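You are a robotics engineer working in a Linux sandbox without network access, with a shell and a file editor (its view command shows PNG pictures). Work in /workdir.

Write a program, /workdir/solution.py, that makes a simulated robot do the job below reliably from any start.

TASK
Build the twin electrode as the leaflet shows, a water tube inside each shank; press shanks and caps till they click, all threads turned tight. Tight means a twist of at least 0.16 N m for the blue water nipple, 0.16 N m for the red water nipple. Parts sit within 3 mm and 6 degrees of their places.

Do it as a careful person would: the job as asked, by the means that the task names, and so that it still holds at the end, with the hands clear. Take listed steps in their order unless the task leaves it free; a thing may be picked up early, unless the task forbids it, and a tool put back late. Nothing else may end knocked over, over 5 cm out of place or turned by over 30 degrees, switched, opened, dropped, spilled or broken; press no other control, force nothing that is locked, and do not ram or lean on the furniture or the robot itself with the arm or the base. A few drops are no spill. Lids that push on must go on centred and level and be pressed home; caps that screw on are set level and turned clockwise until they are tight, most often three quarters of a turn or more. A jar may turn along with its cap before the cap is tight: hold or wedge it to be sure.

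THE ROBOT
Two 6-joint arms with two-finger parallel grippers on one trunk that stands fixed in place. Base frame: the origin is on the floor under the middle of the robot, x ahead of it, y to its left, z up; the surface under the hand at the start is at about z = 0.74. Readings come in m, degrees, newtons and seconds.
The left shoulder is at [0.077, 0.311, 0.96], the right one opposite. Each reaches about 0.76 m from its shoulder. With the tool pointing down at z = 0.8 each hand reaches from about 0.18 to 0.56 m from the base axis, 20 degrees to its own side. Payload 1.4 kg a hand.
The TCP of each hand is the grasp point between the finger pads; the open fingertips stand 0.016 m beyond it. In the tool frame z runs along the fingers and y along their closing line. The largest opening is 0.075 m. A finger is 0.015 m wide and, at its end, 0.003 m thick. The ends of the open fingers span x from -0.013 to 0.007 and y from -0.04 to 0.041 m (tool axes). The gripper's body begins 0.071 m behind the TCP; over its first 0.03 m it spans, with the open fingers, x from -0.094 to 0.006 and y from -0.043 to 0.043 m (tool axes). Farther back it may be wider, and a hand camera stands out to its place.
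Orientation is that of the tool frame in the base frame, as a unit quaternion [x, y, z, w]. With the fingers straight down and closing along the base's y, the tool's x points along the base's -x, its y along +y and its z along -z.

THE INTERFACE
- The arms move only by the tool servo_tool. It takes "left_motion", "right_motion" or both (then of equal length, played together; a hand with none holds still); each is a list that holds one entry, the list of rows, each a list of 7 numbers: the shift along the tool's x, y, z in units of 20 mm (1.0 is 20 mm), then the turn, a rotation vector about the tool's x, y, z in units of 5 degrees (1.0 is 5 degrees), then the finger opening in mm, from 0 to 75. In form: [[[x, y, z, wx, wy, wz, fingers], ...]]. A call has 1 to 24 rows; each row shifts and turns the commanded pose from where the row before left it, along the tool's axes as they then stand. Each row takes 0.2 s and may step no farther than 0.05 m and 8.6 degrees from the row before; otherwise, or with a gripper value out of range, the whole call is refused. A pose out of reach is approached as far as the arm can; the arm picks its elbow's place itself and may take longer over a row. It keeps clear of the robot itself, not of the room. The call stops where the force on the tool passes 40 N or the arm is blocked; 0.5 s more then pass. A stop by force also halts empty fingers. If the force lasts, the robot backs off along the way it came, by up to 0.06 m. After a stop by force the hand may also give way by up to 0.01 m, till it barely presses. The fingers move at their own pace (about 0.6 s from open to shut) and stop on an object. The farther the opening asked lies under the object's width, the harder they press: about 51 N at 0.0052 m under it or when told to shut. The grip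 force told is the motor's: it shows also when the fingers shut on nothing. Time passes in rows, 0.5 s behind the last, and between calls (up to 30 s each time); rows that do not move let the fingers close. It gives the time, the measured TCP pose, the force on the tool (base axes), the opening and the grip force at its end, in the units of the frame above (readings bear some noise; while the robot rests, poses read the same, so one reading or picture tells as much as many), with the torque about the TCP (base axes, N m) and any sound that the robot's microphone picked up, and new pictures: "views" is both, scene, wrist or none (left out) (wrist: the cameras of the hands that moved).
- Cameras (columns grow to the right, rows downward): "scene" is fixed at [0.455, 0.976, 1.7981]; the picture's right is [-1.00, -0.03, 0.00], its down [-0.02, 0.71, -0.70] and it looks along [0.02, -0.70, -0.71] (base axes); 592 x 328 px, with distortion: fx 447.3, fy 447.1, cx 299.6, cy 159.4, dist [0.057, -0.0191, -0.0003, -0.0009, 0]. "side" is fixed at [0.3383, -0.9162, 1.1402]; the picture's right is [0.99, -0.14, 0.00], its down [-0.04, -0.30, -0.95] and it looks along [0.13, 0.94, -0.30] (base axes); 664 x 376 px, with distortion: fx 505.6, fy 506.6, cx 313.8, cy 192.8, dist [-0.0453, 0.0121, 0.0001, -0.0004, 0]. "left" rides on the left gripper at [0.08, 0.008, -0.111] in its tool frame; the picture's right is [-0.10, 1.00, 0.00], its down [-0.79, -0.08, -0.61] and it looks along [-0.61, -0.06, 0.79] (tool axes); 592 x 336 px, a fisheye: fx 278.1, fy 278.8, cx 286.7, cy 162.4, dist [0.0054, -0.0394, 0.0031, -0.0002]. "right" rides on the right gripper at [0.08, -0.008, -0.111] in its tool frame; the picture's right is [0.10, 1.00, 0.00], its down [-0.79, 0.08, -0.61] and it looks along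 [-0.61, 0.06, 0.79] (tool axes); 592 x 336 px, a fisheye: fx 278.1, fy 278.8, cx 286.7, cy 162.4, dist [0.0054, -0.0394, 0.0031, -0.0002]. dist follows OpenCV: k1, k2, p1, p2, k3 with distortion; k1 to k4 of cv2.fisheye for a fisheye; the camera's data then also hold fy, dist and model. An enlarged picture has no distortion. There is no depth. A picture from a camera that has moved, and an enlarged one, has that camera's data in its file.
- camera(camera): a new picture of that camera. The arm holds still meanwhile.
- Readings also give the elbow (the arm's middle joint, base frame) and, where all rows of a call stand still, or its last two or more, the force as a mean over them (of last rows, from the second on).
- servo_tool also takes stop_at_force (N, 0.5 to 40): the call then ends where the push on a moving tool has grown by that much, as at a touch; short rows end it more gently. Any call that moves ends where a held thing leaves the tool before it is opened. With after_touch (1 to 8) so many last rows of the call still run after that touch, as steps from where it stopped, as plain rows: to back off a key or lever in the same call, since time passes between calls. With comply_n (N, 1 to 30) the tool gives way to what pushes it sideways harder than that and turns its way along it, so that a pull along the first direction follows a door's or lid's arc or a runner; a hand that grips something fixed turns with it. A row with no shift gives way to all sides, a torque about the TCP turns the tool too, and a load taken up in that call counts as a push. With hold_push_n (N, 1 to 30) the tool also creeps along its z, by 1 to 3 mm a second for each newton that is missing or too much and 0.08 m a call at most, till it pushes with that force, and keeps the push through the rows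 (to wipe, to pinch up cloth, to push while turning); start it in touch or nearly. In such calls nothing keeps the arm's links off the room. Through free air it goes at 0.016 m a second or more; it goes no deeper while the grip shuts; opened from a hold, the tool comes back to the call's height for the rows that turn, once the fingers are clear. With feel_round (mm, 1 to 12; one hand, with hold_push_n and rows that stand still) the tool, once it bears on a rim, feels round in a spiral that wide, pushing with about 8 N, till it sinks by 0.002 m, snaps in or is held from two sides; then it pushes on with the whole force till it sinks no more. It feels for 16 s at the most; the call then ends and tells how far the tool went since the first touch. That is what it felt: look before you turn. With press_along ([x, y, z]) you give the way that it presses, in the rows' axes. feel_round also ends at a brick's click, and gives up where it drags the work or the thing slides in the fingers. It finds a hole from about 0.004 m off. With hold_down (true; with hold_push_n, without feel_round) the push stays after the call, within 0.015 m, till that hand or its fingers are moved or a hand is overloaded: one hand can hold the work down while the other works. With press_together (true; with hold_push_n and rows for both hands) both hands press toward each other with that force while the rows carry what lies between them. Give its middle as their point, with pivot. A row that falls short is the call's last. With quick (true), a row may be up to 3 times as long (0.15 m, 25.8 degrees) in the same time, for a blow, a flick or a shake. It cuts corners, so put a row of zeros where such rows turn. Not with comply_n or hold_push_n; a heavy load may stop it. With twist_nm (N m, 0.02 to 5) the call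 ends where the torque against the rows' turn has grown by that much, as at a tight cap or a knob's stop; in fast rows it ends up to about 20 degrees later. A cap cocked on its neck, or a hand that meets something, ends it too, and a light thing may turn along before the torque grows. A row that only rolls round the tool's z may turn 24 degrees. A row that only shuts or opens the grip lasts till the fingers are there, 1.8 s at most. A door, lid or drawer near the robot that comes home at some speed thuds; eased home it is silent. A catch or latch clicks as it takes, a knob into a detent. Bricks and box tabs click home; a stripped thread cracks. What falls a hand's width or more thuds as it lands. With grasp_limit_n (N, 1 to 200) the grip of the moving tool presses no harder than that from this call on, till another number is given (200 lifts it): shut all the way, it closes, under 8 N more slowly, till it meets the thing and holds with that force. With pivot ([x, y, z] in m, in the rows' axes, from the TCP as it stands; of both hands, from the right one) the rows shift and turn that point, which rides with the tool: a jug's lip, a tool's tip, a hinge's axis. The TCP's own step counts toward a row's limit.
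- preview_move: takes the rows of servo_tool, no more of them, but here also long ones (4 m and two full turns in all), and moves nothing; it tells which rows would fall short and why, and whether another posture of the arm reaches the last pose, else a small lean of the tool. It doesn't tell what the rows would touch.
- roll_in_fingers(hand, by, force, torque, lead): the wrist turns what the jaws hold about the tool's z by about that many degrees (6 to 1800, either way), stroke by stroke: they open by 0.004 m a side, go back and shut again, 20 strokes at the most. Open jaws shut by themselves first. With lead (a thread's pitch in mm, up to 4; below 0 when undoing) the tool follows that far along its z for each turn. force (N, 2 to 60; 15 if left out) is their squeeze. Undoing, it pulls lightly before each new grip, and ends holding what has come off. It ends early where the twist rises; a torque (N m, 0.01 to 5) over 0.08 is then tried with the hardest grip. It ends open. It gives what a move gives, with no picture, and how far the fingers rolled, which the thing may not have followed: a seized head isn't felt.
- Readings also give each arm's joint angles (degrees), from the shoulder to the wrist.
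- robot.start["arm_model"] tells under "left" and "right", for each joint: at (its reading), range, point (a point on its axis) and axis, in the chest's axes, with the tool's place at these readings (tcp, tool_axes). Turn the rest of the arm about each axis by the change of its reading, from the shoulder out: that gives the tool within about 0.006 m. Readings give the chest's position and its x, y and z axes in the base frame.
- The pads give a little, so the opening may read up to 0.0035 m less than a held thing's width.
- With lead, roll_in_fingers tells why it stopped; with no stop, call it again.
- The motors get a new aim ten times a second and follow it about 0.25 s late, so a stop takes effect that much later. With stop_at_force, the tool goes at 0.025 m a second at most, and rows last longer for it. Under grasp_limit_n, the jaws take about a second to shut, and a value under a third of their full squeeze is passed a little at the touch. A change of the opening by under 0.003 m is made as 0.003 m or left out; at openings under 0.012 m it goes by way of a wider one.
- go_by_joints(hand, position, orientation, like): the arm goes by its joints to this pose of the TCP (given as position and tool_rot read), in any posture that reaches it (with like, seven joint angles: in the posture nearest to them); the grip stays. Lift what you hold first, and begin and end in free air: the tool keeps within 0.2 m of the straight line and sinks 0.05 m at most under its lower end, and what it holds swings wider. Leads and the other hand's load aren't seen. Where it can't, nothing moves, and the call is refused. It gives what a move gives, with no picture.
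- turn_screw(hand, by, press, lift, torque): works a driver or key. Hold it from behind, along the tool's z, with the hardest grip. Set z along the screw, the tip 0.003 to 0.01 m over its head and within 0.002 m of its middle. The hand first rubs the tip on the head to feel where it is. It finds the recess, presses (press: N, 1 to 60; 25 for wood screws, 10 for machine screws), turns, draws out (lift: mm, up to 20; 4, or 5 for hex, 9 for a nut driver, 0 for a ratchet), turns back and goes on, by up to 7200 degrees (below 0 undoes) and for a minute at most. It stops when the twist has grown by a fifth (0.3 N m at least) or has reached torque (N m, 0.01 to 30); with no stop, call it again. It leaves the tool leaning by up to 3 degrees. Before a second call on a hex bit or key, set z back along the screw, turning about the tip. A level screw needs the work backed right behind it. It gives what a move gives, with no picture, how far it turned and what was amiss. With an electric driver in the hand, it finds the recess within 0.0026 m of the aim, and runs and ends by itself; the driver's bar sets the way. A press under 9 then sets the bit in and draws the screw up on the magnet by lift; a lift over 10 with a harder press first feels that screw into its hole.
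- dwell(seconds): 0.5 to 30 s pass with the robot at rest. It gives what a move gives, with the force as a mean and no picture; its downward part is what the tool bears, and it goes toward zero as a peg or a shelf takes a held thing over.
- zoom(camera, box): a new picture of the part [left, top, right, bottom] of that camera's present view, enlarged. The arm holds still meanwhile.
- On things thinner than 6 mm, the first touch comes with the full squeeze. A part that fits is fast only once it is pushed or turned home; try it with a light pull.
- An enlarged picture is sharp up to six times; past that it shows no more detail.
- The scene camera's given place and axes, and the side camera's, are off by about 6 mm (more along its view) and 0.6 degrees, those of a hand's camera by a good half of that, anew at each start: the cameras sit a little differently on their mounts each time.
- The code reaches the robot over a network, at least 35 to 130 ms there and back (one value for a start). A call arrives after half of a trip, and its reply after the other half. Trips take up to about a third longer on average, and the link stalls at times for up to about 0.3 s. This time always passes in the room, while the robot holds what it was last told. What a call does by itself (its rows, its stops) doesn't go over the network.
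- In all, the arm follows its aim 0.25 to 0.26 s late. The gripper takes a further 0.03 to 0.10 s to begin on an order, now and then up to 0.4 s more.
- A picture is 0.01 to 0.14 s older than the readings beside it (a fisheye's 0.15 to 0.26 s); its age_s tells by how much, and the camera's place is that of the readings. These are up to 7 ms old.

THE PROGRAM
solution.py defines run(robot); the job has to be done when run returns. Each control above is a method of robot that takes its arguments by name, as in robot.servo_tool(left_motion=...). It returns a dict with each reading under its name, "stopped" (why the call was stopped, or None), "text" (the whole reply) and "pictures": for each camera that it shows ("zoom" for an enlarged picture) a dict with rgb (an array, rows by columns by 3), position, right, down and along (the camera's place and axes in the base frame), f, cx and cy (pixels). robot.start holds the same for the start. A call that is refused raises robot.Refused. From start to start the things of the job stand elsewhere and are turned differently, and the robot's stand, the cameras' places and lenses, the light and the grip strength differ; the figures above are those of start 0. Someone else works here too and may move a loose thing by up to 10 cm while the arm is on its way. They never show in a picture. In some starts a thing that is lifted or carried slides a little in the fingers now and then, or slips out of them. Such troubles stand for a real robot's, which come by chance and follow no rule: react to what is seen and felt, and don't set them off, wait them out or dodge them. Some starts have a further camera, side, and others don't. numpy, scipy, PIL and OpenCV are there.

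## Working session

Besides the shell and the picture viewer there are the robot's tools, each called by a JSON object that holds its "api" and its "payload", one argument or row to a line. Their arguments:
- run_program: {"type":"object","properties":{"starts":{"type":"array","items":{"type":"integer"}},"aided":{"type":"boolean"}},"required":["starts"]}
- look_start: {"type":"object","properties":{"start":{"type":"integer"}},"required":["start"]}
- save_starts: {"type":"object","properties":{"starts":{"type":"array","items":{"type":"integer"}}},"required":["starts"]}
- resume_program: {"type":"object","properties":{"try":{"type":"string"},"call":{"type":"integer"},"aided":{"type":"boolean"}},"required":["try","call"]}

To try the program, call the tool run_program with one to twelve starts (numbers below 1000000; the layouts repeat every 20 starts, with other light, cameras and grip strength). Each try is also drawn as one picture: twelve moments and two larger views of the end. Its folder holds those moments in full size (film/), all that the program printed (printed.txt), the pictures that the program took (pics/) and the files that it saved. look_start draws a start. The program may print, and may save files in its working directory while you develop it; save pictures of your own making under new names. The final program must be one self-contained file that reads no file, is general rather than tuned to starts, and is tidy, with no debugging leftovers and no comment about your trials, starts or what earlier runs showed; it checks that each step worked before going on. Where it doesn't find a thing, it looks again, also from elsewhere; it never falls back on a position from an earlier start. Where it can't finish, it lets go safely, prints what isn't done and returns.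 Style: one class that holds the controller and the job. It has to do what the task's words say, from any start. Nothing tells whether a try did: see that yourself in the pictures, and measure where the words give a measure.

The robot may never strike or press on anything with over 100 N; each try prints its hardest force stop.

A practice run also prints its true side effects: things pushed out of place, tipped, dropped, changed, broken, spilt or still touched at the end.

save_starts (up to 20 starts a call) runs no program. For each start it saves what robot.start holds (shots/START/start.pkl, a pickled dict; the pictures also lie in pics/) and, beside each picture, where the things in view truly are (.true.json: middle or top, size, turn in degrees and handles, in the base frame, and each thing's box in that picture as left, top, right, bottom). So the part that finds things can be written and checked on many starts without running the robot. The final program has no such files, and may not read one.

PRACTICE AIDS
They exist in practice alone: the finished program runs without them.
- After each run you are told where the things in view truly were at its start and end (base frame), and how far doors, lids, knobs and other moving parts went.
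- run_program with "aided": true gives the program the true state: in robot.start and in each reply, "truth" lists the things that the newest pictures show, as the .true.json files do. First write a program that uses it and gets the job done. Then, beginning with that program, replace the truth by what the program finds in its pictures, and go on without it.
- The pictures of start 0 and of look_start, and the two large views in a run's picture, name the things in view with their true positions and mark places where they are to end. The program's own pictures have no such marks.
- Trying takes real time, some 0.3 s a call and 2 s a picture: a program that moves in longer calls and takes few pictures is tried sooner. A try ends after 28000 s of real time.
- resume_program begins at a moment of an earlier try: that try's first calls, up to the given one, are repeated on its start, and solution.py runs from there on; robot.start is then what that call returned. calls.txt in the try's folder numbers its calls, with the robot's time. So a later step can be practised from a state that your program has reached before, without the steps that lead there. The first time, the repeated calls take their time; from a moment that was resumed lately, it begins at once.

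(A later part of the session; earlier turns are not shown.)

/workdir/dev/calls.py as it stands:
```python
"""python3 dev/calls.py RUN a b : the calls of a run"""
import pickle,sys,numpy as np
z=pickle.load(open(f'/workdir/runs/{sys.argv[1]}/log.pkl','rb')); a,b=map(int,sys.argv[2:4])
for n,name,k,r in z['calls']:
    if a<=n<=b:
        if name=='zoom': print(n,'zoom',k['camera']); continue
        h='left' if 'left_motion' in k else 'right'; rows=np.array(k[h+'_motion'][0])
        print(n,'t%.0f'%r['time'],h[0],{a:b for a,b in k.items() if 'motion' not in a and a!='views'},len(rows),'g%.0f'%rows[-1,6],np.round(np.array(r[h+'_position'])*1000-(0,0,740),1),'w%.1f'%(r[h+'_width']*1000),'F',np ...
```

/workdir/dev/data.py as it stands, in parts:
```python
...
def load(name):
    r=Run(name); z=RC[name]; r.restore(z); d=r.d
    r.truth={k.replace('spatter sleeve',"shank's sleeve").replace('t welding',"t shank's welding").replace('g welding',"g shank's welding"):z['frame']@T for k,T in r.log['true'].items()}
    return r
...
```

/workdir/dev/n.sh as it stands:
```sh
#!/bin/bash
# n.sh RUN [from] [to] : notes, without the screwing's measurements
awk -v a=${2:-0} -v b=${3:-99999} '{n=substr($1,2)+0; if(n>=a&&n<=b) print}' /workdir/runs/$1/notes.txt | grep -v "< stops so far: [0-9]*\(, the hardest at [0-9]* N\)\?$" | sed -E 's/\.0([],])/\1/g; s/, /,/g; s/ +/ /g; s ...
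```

View /workdir/dev/t.png

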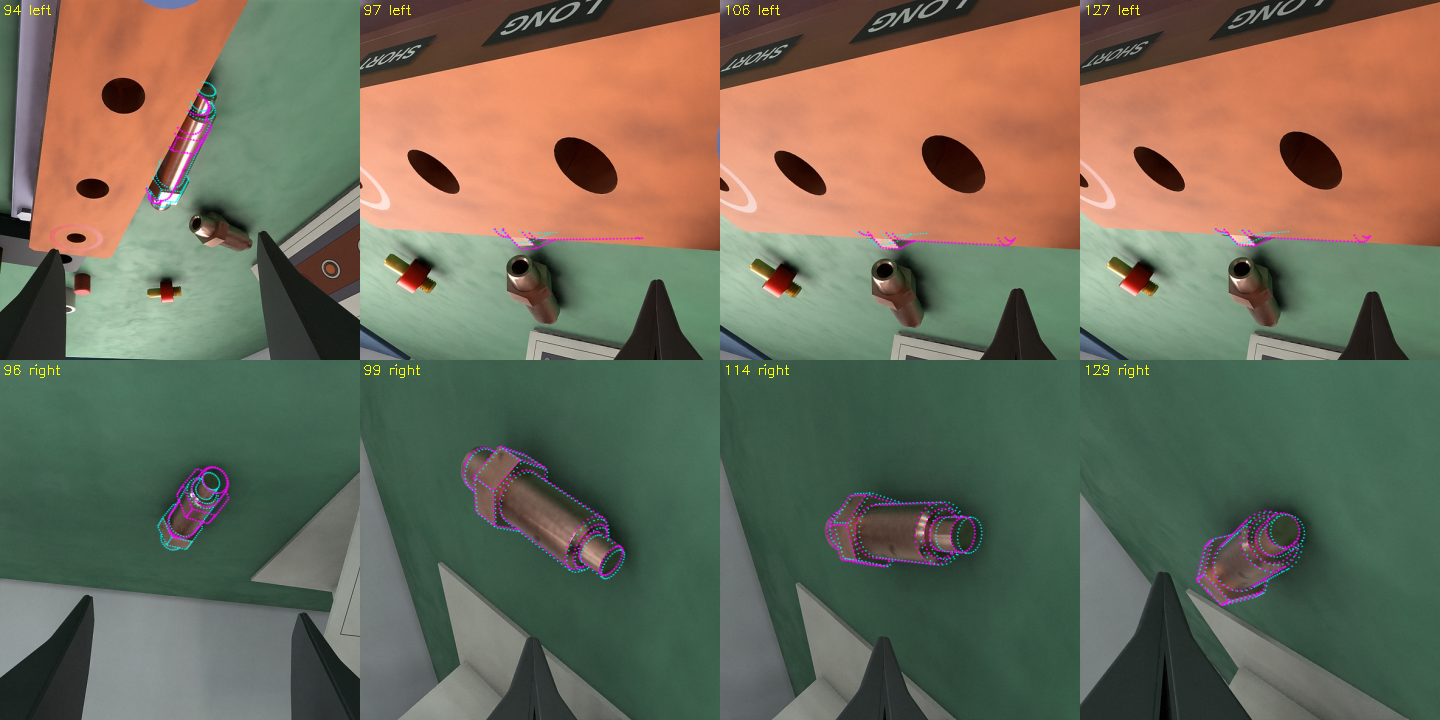

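```bash
cd /workdir; python3 - <<'E'
import pickle,glob,numpy as np,math
for f in sorted(glob.glob('runs/02[345]_*/log.pkl')):
    H=pickle.load(open(f,'rb'))['state']['holder']
    print(f[5:-8],np.round(H[:2,3]).tolist(),round(math.degrees(math.atan2(H[1,0],H[0,0])),1),end=' | ')
E
echo; W=150 dev/n.sh 025_start14 168 200 | grep -v "STEP\|RECOVER"; python3 dev/calls.py 025_start14 171 179 j
```

```text
023_start0 [519.0, -1.0] -0.2 | 023_start3 [520.0, 156.0] 0.5 | 023_start4 [528.0, 92.0] -1.1 | 023_start5 [519.0, -98.0] 0.4 | 024_start40 [520.0, -3.0] -0.7 | 024_start42 [389.0, 437.0] 44.7 | 024_start43 [519.0, 152.0] 0.1 | 024_start45 [520.0, -99.0] 0.2 | 024_start46 [515.0, -18.0] -2.7 | 024_start48 [523.0, 156.0] 0.5 | 024_start49 [530.0, 38.0] -1.4 | 024_start50 [527.0, 48.0] -0.6 | 024_start52 [525.0, 42.0] -0.8 | 024_start54 [527.0, 27.0] 3.3 | 024_start59 [516.0, 96.0] -0.2 | 024_start67 [525.0, 86.0] -1.9 | 025_start1 [531.0, 114.0] 1.8 | 025_start13 [519.0, -100.0] 0.3 | 025_start14 [527.0, 27.0] 3.5 | 025_start21 [530.0, 112.0] 1.2 | 025_start33 [519.0, -99.0] 0.5 | 025_start53 [519.0, -99.0] 0.3 | 
[170 t272] identify right [0.77,0.45] [771,-203,12] [-0.94,-0.33,-0.05]
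[170 t272] plan right tilt 22.0 open 50 total 13.1 ROUGH
[173 t275] last look [0.77] [-0.3,3.1,-2.2,0.6,0.3,0.2]
[178 t284] < stopped in row 1 (right hand): the held thing left the tool; the commanded pose is now the measured one
[178 t287] ERR the right arm was stopped: stopped in row 1 (right hand): the held thing left the tool; the commanded pose is now the measured one
[181 t291] recovered loose
[181 t291] short shank loose 0 [767,-250,12]
[185 t295] identify right [0.78,0.37] [783,-210,12] [-1,0.06,-0.06]
[185 t295] plan NONE
[185 t295] SHOVE right -8.8 [-27,-46,0] [769.6,-184.5,21.6] [0.79,0.17,-0.59]
[188 t301] last look [0.74] [0.2,0.8,-2.2,-0.6,0.2,-0.2]
[197 t319] short shank loose 0 [769,-257,12]
[197 t319] plan left tilt -50.0 open 34 total 7.6 direct
[197 t319] plan right tilt 80.0 open 34 total 5.9 direct
171 t274 r {} 6 g50 [ 697.9 -241.7   31.4] w50.6 F [-6. -1.  2.] M [-0.03, -0.01, 0.01] [ 5 66  0 60  6 92 14]  []
172 t275 r {} 2 g50 [ 698.  -241.7   31.7] w50.6 F [-3.  0.  0.] M [-0.04, -0.01, -0.02] [ 5 66  0 60  6 92 14]  []
173 zoom right
174 t278 r {} 12 g50 [ 722.3 -244.2   15. ] w50.6 F [-0.  0.  0.] M [-0.02, -0.03, 0.0] [ 4 76  0 44 13 92 13]  []
175 t281 r {} 8 g50 [ 720.9 -245.8   12.9] w50.6 F [-2.  0. -0.] M [0.0, -0.01, -0.01] [ 4 76  0 44 13 92 13]  []
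176 t283 r {} 8 g50 [ 722.  -247.2   12.8] w50.6 F [ 1.  1. -0.] M [-0.02, -0.03, -0.04] [ 4 76  0 45 12 92 13]  []
177 t284 r {} 4 g50 [ 731.6 -245.     3. ] w50.6 F [2. 0. 0.] M [0.01, 0.07, 0.01] [ 4 84  0 32 19 92 13]  []
178 t287 r {'grasp_limit_n': 30} 2 g0 [ 735.8 -244.4    9.2] w10.6 F [-4.  0. -0.] M [-0.03, -0.02, 0.0] [ 4 82  0 35 15 91 14] stopped in row 1 (right hand): the held thing left the tool; []
179 t288 r {} 1 g0 [ 735.7 -244.4    9. ] w10.6 F [-7. -0.  0.] M [-0.03, -0.04, -0.05] [ 4 82  0 35 15 91 14]  []
```

```bash
cd /workdir; ls; ls src dev; wc -l src/*.py; cat src/00_head.py src/05_shapes.py
```

```text
dev
pics
runs
shots
solution.py
src
start0
dev:
bad.pkl
base_exp.py
build.py
cal1.py
cal2.py
cal3.py
cal3f.py
cal_0.pkl
cal_1.pkl
cal_12.pkl
cal_9.pkl
calls.py
col.pkl
col.py
common.py
data.py
debug.py
det.py
drift.py
e.py
ed.py
epi.py
epi2.py
fing.pkl
fing.py
fric.py
fric2.py
gauge.py
gauge2.pkl
gauge2.py
hand.py
hgeo.py
hgeo2.py
hgeo3.py
holder0.py
holders.pkl
idn.py
kin0.py
lay.py
lay2.py
m.py
n.sh
off.py
pgeo.py
plot.py
push.py
pv.py
recal.pkl
recal.py
recal2.pkl
sag.py
sag2.py
sag3.py
sgeo.py
sheet.py
sheet_scene0.png
sheet_scene1.png
sheet_side0.png
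sheet_side1.png
show.py
show2.py
t.png
t1.py
t2.png
t3.py
t4.py
t5.py
t6.py
t7.py
t8.py
tail_data.py
tail_fine.py
tail_run.py
tail_x.py
tile.py
top.py
tw.py
verr.pkl
vis1.py
yaw.py
yaw2.py

src:
00_head.py
05_shapes.py
10_motion.py
20_see.py
25_calibrate.py
30_find.py
35_locate.py
40_plan.py
50_handle.py
60_job.py
90_run.py
   153 src/00_head.py
   112 src/05_shapes.py
   275 src/10_motion.py
   225 src/20_see.py
   152 src/25_calibrate.py
   144 src/30_find.py
   185 src/35_locate.py
   249 src/40_plan.py
   331 src/50_handle.py
   140 src/60_job.py
     3 src/90_run.py
  1969 total
"""Builds the twin electrode with two soft arms, guided by their cameras.

Lengths are in mm and angles in degrees. The world frame is the base frame, moved up to the table top.
A pose is a 4 x 4 matrix. A part's frame has its origin in the middle of its lower end and z along its axis.
"""
import itertools
import math
import re
from types import SimpleNamespace as Record

import cv2
import numpy as np
from scipy.optimize import least_squares
from scipy.spatial import ConvexHull
from scipy.spatial.transform import Rotation

RAD = math.pi / 180
TABLE = np.array([0.0, 0.0, 740.0])
HANDS = ('left', 'right')

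# The arm: for each joint its place in the frame of the joint before, and its axis.
SHOULDERS = {'left': (60, 300, 220), 'right': (60, -300, 220)}
JOINTS = (((0, 0, 0), 2), ((20, 0, 0), 1), ((0, 0, 264), 1), ((-60, 0, 245), 1), ((0, 0, 74), 0), ((0, 0, 0), 2))
TCP = np.array([44.0, 0.0, 166.3])
LOWEST = np.array([-120, -60, 32, -83, -83, -113])
HIGHEST = np.array([120, 110, 168, 83, 83, 113])
STIFFNESS = np.array([75, 75, 80, 14, 14, 14]) * 1000 * RAD     # N mm per degree
SHAKE = np.array([0.6, 1, -1, 1, 1, 1])       # a way to shake the joints that moves the TCP little
MOST_TRIM = np.array([12, 12, 12, 3, 3, 3])

TILTS = (-58, -50, -42, -34, -20, -10, 0, 10, 18, 26, 34, 42, 48, 53, 57, 63, 70, 80, 90)      # of a grip, to a part's axis
PAD = 2.5               # how far the middle of the finger pads lies beside the TCP
APPROACH = 40.0         # the straight way along the fingers, to a part and away from it
STEP_UP = np.array([0.0, 0.0, 15.0])

# The holder, in its own frame: x away from the robot, y toward the blue end.
HOLDER_TOP = 52.0
HOLES = {'blue': 90.0, 'long': 33.0, 'short': -33.0, 'red': -90.0}

# Each colour as a few shades: mean and spread of log(R/G), log(B/G) and log(G), taken relative to the green table.
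SHADES = {
    'table': (((0.02, 0.01, -0.1), (0.05, 0.04, 0.3)), ((0.04, 0.01, -0.6), (0.07, 0.05, 0.35))),
    'red': (((1.25, 0.02, -0.85), (0.35, 0.11, 0.45)), ((1.75, -0.3, -1.65), (0.35, 0.18, 0.4))),
    'blue': (((-0.35, 0.73, -0.75), (0.2, 0.18, 0.4)), ((-0.05, 0.7, -0.2), (0.12, 0.14, 0.3))),
    'brass': (((0.5, -0.45, -0.4), (0.12, 0.18, 0.75)), ((0.27, -0.57, -0.6), (0.11, 0.2, 0.35)),
              ((0.75, -0.85, -0.5), (0.13, 0.3, 0.35))),
    'copper': (((0.58, 0.06, -0.3), (0.09, 0.05, 0.4)), ((0.3, -0.08, -0.6), (0.15, 0.07, 0.3)),
               ((0.4, 0.13, 0.3), (0.09, 0.05, 0.25)), ((0.85, -0.08, -1.1), (0.25, 0.1, 0.6))),
    'bronze': (((0.8, -0.25, -0.2), (0.09, 0.08, 0.25)), ((0.7, -0.35, -0.7), (0.25, 0.12, 0.3)),
               ((0.52, -0.06, 0.1), (0.16, 0.11, 0.35))),
    'white': (((0.34, 0.18, 0.2), (0.05, 0.04, 0.35)), ((0.23, 0.09, -0.4), (0.07, 0.05, 0.5))),
    'black': (((0.36, 0.25, -0.9), (0.05, 0.05, 0.35)), ((0.1, 0.08, -1.5), (0.17, 0.11, 0.45)),
              ((0.32, 0.2, -0.3), (0.05, 0.04, 0.4))),
}


def pose(shift=(0, 0, 0), turn=(0, 0, 0)):
    """The pose with this place and this rotation vector."""
    matrix = np.eye(4)
    matrix[:3, :3] = cv2.Rodrigues(np.array(turn, float) * RAD)[0]
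    matrix[:3, 3] = shift
    return matrix


def inverse(matrix):
    result = np.eye(4)
    result[:3, :3] = matrix[:3, :3].T
    result[:3, 3] = -matrix[:3, 3] @ matrix[:3, :3]
    return result


def apply(matrix, points):
    return np.asarray(points, float) @ matrix[:3, :3].T + matrix[:3, 3]


def turn_of(matrix):
    return Rotation.from_matrix(matrix[:3, :3]).as_rotvec() / RAD


def about(point, shift=(0, 0, 0), turn=(0, 0, 0)):
    """The motion that turns about a point and then shifts."""
    return pose(np.add(point, shift), turn) @ pose(np.negative(point))


def leaning(place, heading, tilt):
    """The tool pose whose fingers point down, swung by tilt toward heading, with the camera underneath."""
    return pose(place, (0, 0, heading)) @ pose(turn=(0, 180 - tilt, 0))


def euler(axes, *angles):
    """The rotations about some moving axes for all combinations of their angles, as poses."""
    turns = Rotation.from_euler(axes, list(itertools.product(*angles)), degrees=True).as_matrix()
    poses = np.tile(np.eye(4), (len(turns), 1, 1))
    poses[:, :3, :3] = turns
    return poses


def bearing(vector):
    return math.atan2(vector[1], vector[0]) / RAD


def unit(vector):
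    return vector / (np.linalg.norm(vector, axis=-1, keepdims=True) + 1e-12)


def ring(radius, z, y=0.0, sides=32):
    angle = np.arange(sides) * 2 * np.pi / sides
    return np.c_[radius * np.cos(angle), y + radius * np.sin(angle), np.full(sides, z)]


def turned(*profile, sides=32):
    """The corners of a convex body of revolution, from (height, radius) pairs."""
    return np.vstack([ring(radius, z, sides=sides) for z, radius in profile])


def box(xs, ys, zs, chamfer=0.0):
    cut = np.array([chamfer, -chamfer])
    return np.array([*itertools.product(xs + cut, ys, zs), *itertools.product(xs, ys + cut, zs)], float)


def solid(pieces, marks=(), spacing=2.0):
    """A shape made of convex (colour, corners) pieces, with their planes and with points along all edges.

    marks are (closed line, normal) pairs: rims of holes and borders of labels on the faces.
    """
    planes, lines = [], []
    for index, (_, corners) in enumerate(pieces):
        hull = ConvexHull(corners)
        planes.append(np.unique(hull.equations.round(5), axis=0))
        normal = hull.equations[:, :3]
        for face, corner in zip(*np.nonzero(hull.neighbors > np.arange(len(normal))[:, None])):
            other = hull.neighbors[face, corner]
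            cosine = normal[face] @ normal[other]
            if cosine < 0.9999:
                ends = corners[np.delete(hull.simplices[face], corner)]
                lines.append([*ends[0], *ends[1], *normal[face], *normal[other], cosine < 0.72, index])
    for loop, normal in marks:
        lines += [[*a, *b, *normal, *normal, True, -1] for a, b in zip(loop, np.roll(loop, 1, axis=0))]
    lines = np.array(lines, float)
    counts = np.ceil(np.linalg.norm(lines[:, 3:6] - lines[:, :3], axis=1) / spacing).astype(int)
    share = np.concatenate([(np.arange(count) + 0.5) / count for count in counts])[:, None]
    lines = np.repeat(lines, counts, axis=0)
    points = lines[:, :3] * (1 - share) + lines[:, 3:6] * share
    corners = np.vstack([corners for _, corners in pieces])
    centre = (corners.min(0) + corners.max(0)) / 2
    skin = np.vstack([corners, points])
    skin = skin[np.unique(np.round(skin / (2 * spacing)), axis=0, return_index=True)[1]]
    return Record(pieces=pieces, planes=np.vstack(planes), starts=np.cumsum([0] + [len(p) for p in planes[:-1]]),
                  points=points, tangents=unit(lines[:, 3:6] - lines[:, :3]), normals=lines[:, 6:12].reshape(-1, 2, 3),
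                  crease=lines[:, 12] > 0, piece=lines[:, 13].astype(int), sharp=np.ones(len(points), bool), skin=skin,
                  spare=0.0, centre=centre, radius=np.linalg.norm(corners - centre, axis=1).max())


class TwinElectrode:
    """The controller of both arms and the job that they do."""

    # ------------------------------------------------------------------ what is known beforehand

    def __init__(self, robot):
        self.robot = robot
        self.cameras = {name: Record(name=name, lens=picture, mount=self.given_pose(picture), error=np.zeros(6),
                                     tcps=[])
                        for name, picture in robot.start['pictures'].items()}
        self.arms = {name: Record(name=name, offsets=np.zeros(6), trim=np.zeros(6), bias=np.zeros(3), opening=75.0,
                                  load=None, stopped=False) for name in HANDS}
        self.sound = None
        self.read(robot.start)
        for arm in self.arms.values():
            arm.aim = arm.reading
            camera = self.cameras[arm.name]
            camera.mount = inverse(arm.reading) @ camera.mount
        self.hand_shapes = {}
        self.holder = Record(name='holder', shape=self.holder_shape(), pose=None)
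        trunk = [('dark', box((0, 162), (-425, 425), (45, 125))), ('dark', box((0, 112), (-355, 355), (125, 400)))]
        self.trunk = Record(name='trunk', shape=solid(trunk, spacing=10), pose=pose())
        sheet = np.array([(x + back, y, z) for x, z in ((0, 0), (151, 260)) for y in (-212, 212) for back in (0, 3)], float)
        stand = np.array([(x, y, z) for x, z in ((5, 0), (125, 205), (198, 0)) for y in (-203, 203)], float)
        self.leaflet = Record(name='leaflet', shape=solid([('paper', sheet), ('paper', stand)], spacing=5), pose=None)
        self.leaflet.shape.sharp = self.leaflet.shape.piece == 0
        block = solid([('black', box((-25, 25), (-75, 75), (0, 21), 4))], spacing=3)
        self.blocks = [Record(name='block', kind='block', model='block', shape=block, colour='black', area=7500,
                              width=30, length=60, spin=5, tilts=(0,), pose=None, state='loose', support=0.0) for _ in range(2)]
        self.parts = self.part_list()
        self.sightings, self.finds = [], []
        self.ground, self.unseen = np.zeros((0, 3)), np.zeros(0)

    @staticmethod
    def holder_shape():
        up, front = (0, 0, 1), (-1, 0, 0)
        marks = [(ring(6.3 if abs(y) > 50 else 9.0, HOLDER_TOP, y), up) for y in HOLES.values()]
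        marks += [(ring(radius, HOLDER_TOP, HOLES['blue']), up) for radius in (14.2, 18.0)]
        marks += [(np.array([(-30, y - 18, 30.7), (-30, y + 18, 30.7), (-30, y + 18, 44.7), (-30, y - 18, 44.7)]),
                   front) for y in HOLES.values()]
        pieces = [('orange', box((-30, 30), (-115, 115), (12, HOLDER_TOP), 4)),
                  ('steel', box((-45, 45), (-139, 139), (0, 12)))]
        pieces += [('steel', turned((12, 6.2), (17, 6.2), sides=12) + (x, y, 0)) for x in (-34, 34) for y in (-128, 128)]
        shape = solid(pieces, marks, spacing=3)
        shape.sharp = shape.piece < 2
        return shape

    @staticmethod
    def part_list():
        """The twelve loose parts in the leaflet's order.

        tilts: the ways it is laid out on the table; fallen: the further ways it may land if it slips from the fingers.
        width and hold: diameter and height of the place to grip. depth: how far the TCP stays before that place.
        gates, release, rest and seat: the heights of its lower end where it has to pass into or over something, where
        it is let go, where it comes to rest by itself, and at home. spin: how far its turn about its axis is fitted.
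        """
        def add(name, kind, pieces, bores=(), spin=0.01, weight=0.0, fallen=(), **facts):
            length = max(corners[:, 2].max() for _, corners in pieces)
            facts.setdefault('release', facts['rest'])
            shape = solid(pieces, [(ring(radius, length * end), (0, 0, 2 * end - 1)) for end, radius in bores])
            parts.append(Record(name=name, kind=kind, hole=name.split()[0], shape=shape, length=length, spin=spin,
                                model=kind if kind in ('sleeve', 'cap') else name, colour=pieces[len(pieces) // 2][0],
                                area=length * facts['width'], weight=weight, fallen=fallen, pose=None, state='loose',
                                support=0.0, moves=0, **facts))

        parts, sizes = [], (('long', 98), ('short', 74))
        for colour in ('blue', 'red'):
            add(f'{colour} water nipple', 'nipple',
                [('brass', turned((0, 4.9), (2.2, 5.6), (10, 5.6))), (colour, turned((10, 12.6), (24, 12.6))),
                 ('brass', turned((24, 5.2), (38.3, 5.2), (40, 4.1)))],
                tilts=(90, 117, 55), width=26, hold=19, depth=10, gates=(52,), rest=48, seat=42)
        for colour in ('blue', 'red'):
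            add(f'{colour} dust cap', 'dust cap', [(colour, turned((0, 9), (19, 9), (20, 8)))], [(0, 5.2)],
                tilts=(0,), fallen=(90, 180), width=18, hold=14, depth=8, gates=(82,), rest=78, seat=66)
        for size, length in sizes:
            add(f'{size} water tube', 'tube', [('brass', turned((0, 4), (length - 4, 4)))],
                tilts=(), fallen=(90,), width=8, hold=length - 20, depth=4, gates=(36,), rest=20, seat=20)
        for size, length in sizes:
            nut = apply(pose(turn=(0, 0, 30)), turned((14, 14.4), (26, 14.4), sides=6))
            add(f'{size} shank', 'shank',
                [('copper', turned((0, 7.3), (1, 8.2), (14, 8.8))), ('copper', nut),
                 ('copper', turned((26, 10), (length - 12, 10), (length - 10, 8))),
                 ('copper', turned((length - 10, 5.4), (length, 5.4)))], spin=6, weight=length / 50,
                tilts=(93,), width=20, hold=46, depth=6, gates=(length + 16, 52), rest=39.5, seat=38)
        for size, length in sizes:
            add(f'{size} shank\'s sleeve', 'sleeve', [('white', turned((0, 14), (24, 14)))], [(0, 10.4), (1, 10.4)],
                tilts=(0,), fallen=(90,), width=28, hold=16, depth=8, gates=(length + 28,), release=length + 17,
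                rest=64, seat=64)
        for size, length in sizes:
            add(f'{size} shank\'s welding cap', 'cap',
                [('bronze', turned((0, 8), (13.5, 8), (16, 7.1), (18, 5.6), (20, 3)))], [(0, 6.5), (1, 3.1)],
                tilts=(90,), fallen=(0,), width=16, hold=10, depth=10, gates=(length + 38,), rest=length + 36,
                seat=length + 28)
        return parts

    def hand_shape(self, opening):
        """The gripper with its camera, in the tool frame."""
        opening = round(opening)
        if opening not in self.hand_shapes:
            # Cuts across a finger: z, then its span in x, then its span in y beyond half the opening.
            cuts = ((16, (-6, 5.7), (0, 2.8)), (-12, (-28.2, 6.6), (0, 7)), (-33, (-46, 6.6), (1.6, 15.7)),
                    (-56, (-92, 6.6), (2, 25)), (-66, (-92, 6.6), (2, 25)))
            pieces = [np.array([(x, side * (opening / 2 + y), z) for z, xs, ys in pair for x in xs for y in ys])
                      for pair in zip(cuts, cuts[1:]) for side in (-1, 1)]
            pieces += [box((-100, 9), (-49, 49), (-90, -58)), turned((-200, 36), (-88, 36), sides=8) + (-44, 0, 0),
                       box((-15, 66), (-14, 14), (-132, -112)), box((74, 99), (-20, 20), (-134, -108))]
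            shape = solid([('dark', corners) for corners in pieces], spacing=3)
            shape.sharp = (shape.points[:, 2] > -32) & (np.abs(shape.points[:, 2] + 12) > 0.1)
            shape.spare = np.clip(shape.skin[:, 2], 0, 6)
            self.hand_shapes[opening] = shape
        return self.hand_shapes[opening]
```

```bash
cd /workdir; cat src/10_motion.py
```

```text
    # ------------------------------------------------------------------ kinematics

    @staticmethod
    def frames(arm, angles):
        """The frames of the six joints and of the tool."""
        frame, chain = pose(SHOULDERS[arm.name]), []
        for (shift, axis), angle in zip(JOINTS, angles):
            frame = frame @ pose(shift, np.eye(3)[axis] * angle)
            chain.append(frame)
        return chain + [frame @ pose(TCP)]

    def tool_at(self, arm, angles):
        return self.frames(arm, angles)[-1]

    @staticmethod
    def angles_for(arm, tool):
        """The joint angles for one or many tool poses; the elbow is straight where a pose lies too far away."""
        x, y, z = (tool[..., :3, 3] - tool[..., :3, :3] @ TCP - SHOULDERS[arm.name]).T
        swing = np.arctan2(y, x)
        cos, sin = np.cos(swing), np.sin(swing)
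        across = cos * tool[..., 1, :].T - sin * tool[..., 0, :].T
        pitch = np.arctan2(cos * tool[..., 0, 2] + sin * tool[..., 1, 2], tool[..., 2, 2]) % (2 * np.pi)
        out, up = np.hypot(x, y) - 20 - 74 * np.sin(pitch), z - 74 * np.cos(pitch)
        upper, fore = 264, math.hypot(60, 245)
        bend = np.arccos(np.clip((out ** 2 + up ** 2 - upper ** 2 - fore ** 2) / (2 * upper * fore), -1, 1))
        shoulder = np.arctan2(out, up) - np.arctan2(fore * np.sin(bend), upper + fore * np.cos(bend))
        elbow = bend + math.atan2(60, 245)
        return np.array([swing, shoulder, elbow, pitch - shoulder - elbow, -np.arcsin(np.clip(across[2], -1, 1)),
                         np.arctan2(across[0], across[1])]).T / RAD

    def slack(self, arm, tool):
        """How many degrees the joints stay inside their ranges at one or many true tool poses."""
        angles = self.angles_for(arm, tool)
        read = angles - arm.offsets
        return np.minimum(np.minimum(angles, read) - LOWEST, HIGHEST - np.maximum(angles, read)).min(axis=-1)

    # ------------------------------------------------------------------ moving

    def read(self, reply):
        """Takes in the readings of a reply. An arm's bias is what its camera has shown of their error at this spot."""
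        self.reply = reply
        for name, arm in self.arms.items():
            arm.reading = pose(np.multiply(reply[name + '_position'], 1000) - TABLE)
            arm.reading[:3, :3] = Rotation.from_quat(reply[name + '_tool_rot']).as_matrix()
            arm.angles = self.angles_for(arm, arm.reading) + arm.offsets
            arm.pose = pose(arm.bias) @ self.tool_at(arm, arm.angles)
            arm.width = reply[name + '_width'] * 1000
            arm.force, arm.moment = (np.array(reply[name + key]) for key in ('_ft_force', '_moment'))
            if arm.load:
                arm.load.pose = arm.pose @ arm.load.in_hand

    def listen(self, reply):
        """Keeps the last sound of a push fit: 'snap' as it goes home, 'pop' as it comes loose."""
        for sound in re.findall(r'\b(pop|snap|click)\b', reply['text']):
            self.sound = 'pop' if sound == 'pop' else 'snap'
        return reply

    def send(self, arm, targets, **options):
        """Steps the tool through poses given as the robot reads them. Returns why it stopped early, or None.

        Fast joints would leave the true hand behind its readings, so steps that turn a joint far are divided.
        """
        way = [arm.aim, *targets]
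        counts = np.abs(np.diff(self.angles_for(arm, np.array(way)), axis=0))[:, :3].max(axis=1) / 7
        targets = [step for a, b, count in zip(way, way[1:], counts) for step in self.between(a, b, 48, 8.4, count)]
        for first in range(0, len(targets), 24):
            way = [arm.aim, *targets[first:first + 24]]
            steps = [inverse(a) @ b for a, b in zip(way, way[1:])]
            rows = [[*(step[:3, 3] / 20).tolist(), *(turn_of(step) / 5).tolist(), float(arm.opening)] for step in steps]
            self.read(self.listen(self.robot.servo_tool(**{arm.name + '_motion': [rows]}, views='none', **options)))
            arm.aim = way[-1]
            stop = self.reply['stopped'] or next((key for key in self.reply if 'out of reach' in key), None)
            if stop:
                arm.aim, arm.stopped = arm.reading, True
                return stop
        return None

    def move(self, arm, targets, **options):
        """Like send, for a way that must not end early."""
        stop = self.send(arm, targets, **options)
        if stop:
            raise RuntimeError(f'the {arm.name} arm was stopped: {stop}')

    @staticmethod
    def between(start, end, stride, swing=8.0, least=1):
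        """Poses along the straight way from start to end, without start."""
        shift, turn = end[:3, 3] - start[:3, 3], turn_of(inverse(start) @ end)
        count = math.ceil(max(np.linalg.norm(shift) / stride, np.linalg.norm(turn) / swing, least, 1))
        return [pose(shift * k / count) @ start @ pose(turn=turn * k / count) for k in range(1, count + 1)]

    def aim_for(self, arm, tool, push=0.0):
        """The pose to ask for, so that the soft joints bear their load at a true pose and push down with a force."""
        angles, point = self.angles_for(arm, pose(-arm.bias) @ tool), apply(tool, (0, 0, 10))
        force = (0, 0, (arm.load.weight if arm.load else 0) - push)
        torques = [np.cross(frame[:3, axis], point - frame[:3, 3]) @ force
                   for frame, (_, axis) in zip(self.frames(arm, angles), JOINTS)]
        aim = self.tool_at(arm, angles - arm.offsets + torques / STIFFNESS)
        return about(aim[:3, 3], arm.trim[:3], arm.trim[3:]) @ aim

    def glide(self, arm, tool, stride=10.0):
        """Moves the tool straight to a true pose."""
        self.move(arm, self.between(arm.aim, self.aim_for(arm, tool), stride))

    def shake(self, arm, aim):
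        """Goes to a pose as the robot reads it, with a fading shake that frees the joints from friction."""
        shakes = self.angles_for(arm, aim) + np.outer((0.5, -0.45, 0.4, -0.3, 0.2, -0.1, 0, 0), SHAKE)
        self.move(arm, self.between(arm.aim, aim, 6)[:-1] + [self.tool_at(arm, angles) for angles in shakes])

    def settle(self, arm, tool, tolerance=0.5, tries=5, blocked=False):
        """Moves to a true pose nearby; what the tool misses is added to its aim as a trim.

        With blocked, something may hold the tool up, and its height is left as it comes.
        """
        if self.slack(arm, tool) < -10:
            raise RuntimeError(f'the {arm.name} arm does not reach that far')
        for _ in range(tries):
            self.shake(arm, self.aim_for(arm, tool))
            miss = np.r_[(tool - arm.pose)[:3, 3] * (1, 1, not blocked), turn_of(tool @ inverse(arm.pose))]
            if np.linalg.norm(miss[:3] * (1, 1, 0.5)) < tolerance:
                break
            arm.trim = np.clip(arm.trim + 0.7 * miss, -MOST_TRIM, MOST_TRIM)

    def settle_free(self, arm, tool):
        """Settles an empty hand in free air. What it misses there is the drift of the summed steps."""
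        self.settle(arm, tool, 1.2, 3)
        arm.aim, arm.trim = about(arm.aim[:3, 3], -arm.trim[:3], -arm.trim[3:]) @ arm.aim, np.zeros(6)

    def take_stock(self, arm):
        """After a stop, or if the tool is far from its aim, learns in free air what the robot truly aims at."""
        if arm.stopped or np.linalg.norm((arm.aim - arm.reading)[:3, 3]) > 11:
            self.shake(arm, arm.aim)
            arm.aim, arm.stopped = arm.reading, False

    def relax(self, arm):
        """Aims where the tool is, so that it presses no more."""
        self.send(arm, self.between(arm.aim, self.aim_for(arm, arm.pose), 10))

    def grip(self, arm, opening, **options):
        """Sets the fingers and waits until they are there."""
        arm.opening = min(75.0, opening)
        self.move(arm, [arm.aim] * 2, **options)

    def sweep(self, arm, start, end, stride=40.0, swing=8.0):
        """Joint angles along the way on which all joints turn evenly from start to end, without start."""
        count = 1
        while True:
            way = np.linspace(start, end, count + 1)
            tools = [self.tool_at(arm, angles) for angles in way]
            steps = [inverse(a) @ b for a, b in zip(tools, tools[1:])]
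            over = max(np.abs(way[1] - way[0])[:3].max() / 6.9, *(np.linalg.norm(step[:3, 3]) / stride for step in steps),
                       *(np.linalg.norm(turn_of(step)) / swing for step in steps))
            if over <= 1:
                return list(way[1:])
            count = math.ceil(count * over)

    def raised(self, arm, tool, height):
        """Joint angles with the tool at least this high, and drawn in as far as that needs."""
        inward = unit(np.r_[np.subtract(SHOULDERS[arm.name], tool[:3, 3])[:2], 0])
        for pull in (0, 20, 50, 100, -50, -100):
            lifted = pose(inward * pull + (0, 0, height - tool[2, 3])) @ tool
            if height > tool[2, 3] and self.slack(arm, lifted) > -2:
                return self.angles_for(arm, lifted)
        return self.angles_for(arm, tool)

    def route(self, arm, tool, margin):
        """The corners of a low way to a true pose that keeps a margin to everything, or None."""
        room, opening, known = self.obstacles(arm), max(arm.width, arm.opening), {}

        def free(place):
            return self.clearance(room, place, opening, arm.load, arm)

        ends = [(place[:3, 3], free(place) - 2) for place in (arm.pose, tool)]

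        def clear(place):
            allowed = [gap + 0.15 * max(0, np.linalg.norm(place[:3, 3] - at) - 30) for at, gap in ends]
            return free(place) >= min(margin, *allowed)

        def passable(start, end):
            key = *start, *end
            if key not in known:
                known[key] = all(clear(self.tool_at(arm, angles)) for angles in self.sweep(arm, start, end, 12, 5))
            return known[key]

        home = self.angles_for(arm, self.rest_pose(arm))
        for detour, height, *backs in itertools.product(([], [home]), (0, 70, 110, 150, 190, 230, 280), (0, 50), (0, 50)):
            first, last = (place @ pose((0, 0, -back)) for place, back in zip((arm.pose, tool), backs))
            if all(self.slack(arm, place) > 0 for place, back in zip((first, last), backs) if back):
                corners = [arm.angles, self.angles_for(arm, first), self.raised(arm, first, height), *detour,
                           self.raised(arm, last, height), self.angles_for(arm, last), self.angles_for(arm, tool)]
                legs = [(a, b) for a, b in zip(corners, corners[1:]) if np.abs(a - b).max() > 0.01]
                if all(passable(*leg) for leg in legs):
                    return [end for _, end in legs]
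        return None

    def travel(self, arm, tool):
        """Takes the tool to a true pose, round whatever is in the way; the other arm makes room if it must."""
        other = self.other(arm)
        self.take_stock(arm)
        corners = self.route(arm, tool, 18) if self.apart(arm, tool, self.arm_balls(other, other.angles)) > 10 else None
        if corners is None and not other.load:
            self.rest(other)
        for margin in (18, 10, 3):
            corners = self.route(arm, tool, margin) if corners is None else corners
        if corners is None:
            raise RuntimeError(f'the {arm.name} arm finds no free way')
        arm.trim, arm.bias = np.zeros(6), np.zeros(3)
        aims = [arm.aim] + [self.aim_for(arm, self.tool_at(arm, corner)) for corner in corners]
        corners = [self.angles_for(arm, aim) for aim in aims]
        self.move(arm, [self.tool_at(arm, step) for a, b in zip(corners, corners[1:]) for step in self.sweep(arm, a, b)])

    def other(self, arm):
        return self.arms[HANDS[arm.name == 'left']]

    @staticmethod
    def rest_pose(arm):
        side = 1 if arm.name == 'left' else -1
        return leaning((250, side * 370, 260), side * 20, 0)

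    def resting(self, arm):
        return np.linalg.norm(arm.pose[:3, 3] - self.rest_pose(arm)[:3, 3]) < 30

    def rest(self, arm):
        if not self.resting(arm):
            self.travel(arm, self.rest_pose(arm))

    # ------------------------------------------------------------------ keeping clear

    def things(self):
        """All things whose place is known."""
        things = self.holder, self.trunk, self.leaflet, *self.blocks, *self.parts
        return [thing for thing in things if thing.pose is not None]

    def arm_balls(self, arm, angles):
        """Balls (x, y, z, radius) that enclose the arm from the elbow to the fingertips."""
        chain = self.frames(arm, angles)
        balls = [(2, (0, 0, 0), 55), (2, (-55, 0, 70), 45), (2, (-60, 0, 150), 45), (3, (0, 0, 0), 55),
                 (4, (0, 0, 0), 45), (4, (-65, 0, 0), 48), (6, (-44, 0, -125), 40), (6, (-44, 0, -65), 72),
                 (6, (-12, 0, -15), 48), (6, (30, 0, -120), 22), (6, (87, 0, -120), 28)]
        return np.array([[*apply(chain[link], centre), radius] for link, centre, radius in balls])

    def obstacles(self, arm, without=()):
        """What an arm has to keep clear of."""
        things = [thing for thing in self.things() if thing is not arm.load and not any(thing is t for t in without)]
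        other = self.other(arm)
        return Record(points=np.vstack([apply(thing.pose, thing.shape.skin) for thing in things]),
                      large=[(inverse(thing.pose), thing.shape) for thing in things if thing.shape.radius > 60],
                      balls=self.arm_balls(other, other.angles))

    @staticmethod
    def distance(shape, points):
        """About how far the nearest of some points lies outside a shape, up to 40."""
        points = points[np.linalg.norm(points - shape.centre, axis=1) < shape.radius + 40]
        if not len(points):
            return 40.0
        heights = points @ shape.planes[:, :3].T + shape.planes[:, 3]
        return min(40.0, np.maximum.reduceat(heights, shape.starts, axis=1).min())

    def gap(self, room, shape, place):
        """How near a shape at a pose comes to the table and the obstacles."""
        skin = apply(place, shape.skin)
        return min((skin[:, 2] + shape.spare).min(), self.distance(shape, apply(inverse(place), room.points)),
                   *(self.distance(large, apply(back, skin)) for back, large in room.large))

    def clearance(self, room, tool, opening, load=None, arm=None):
        """How near the hand comes to anything; with load also the held part, with arm also to the other arm."""
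        gap = self.gap(room, self.hand_shape(opening), tool)
        if load:
            gap = min(gap, self.gap(room, load.shape, tool @ load.in_hand))
        return min(gap, self.apart(arm, tool, room.balls)) if arm else gap

    def apart(self, arm, tool, others):
        """How near an arm with its tool at a pose comes to the balls of the other arm."""
        balls = self.arm_balls(arm, self.angles_for(arm, tool))
        return (np.linalg.norm(balls[:, None, :3] - others[:, :3], axis=2) - balls[:, 3:] - others[:, 3]).min() - 10
```

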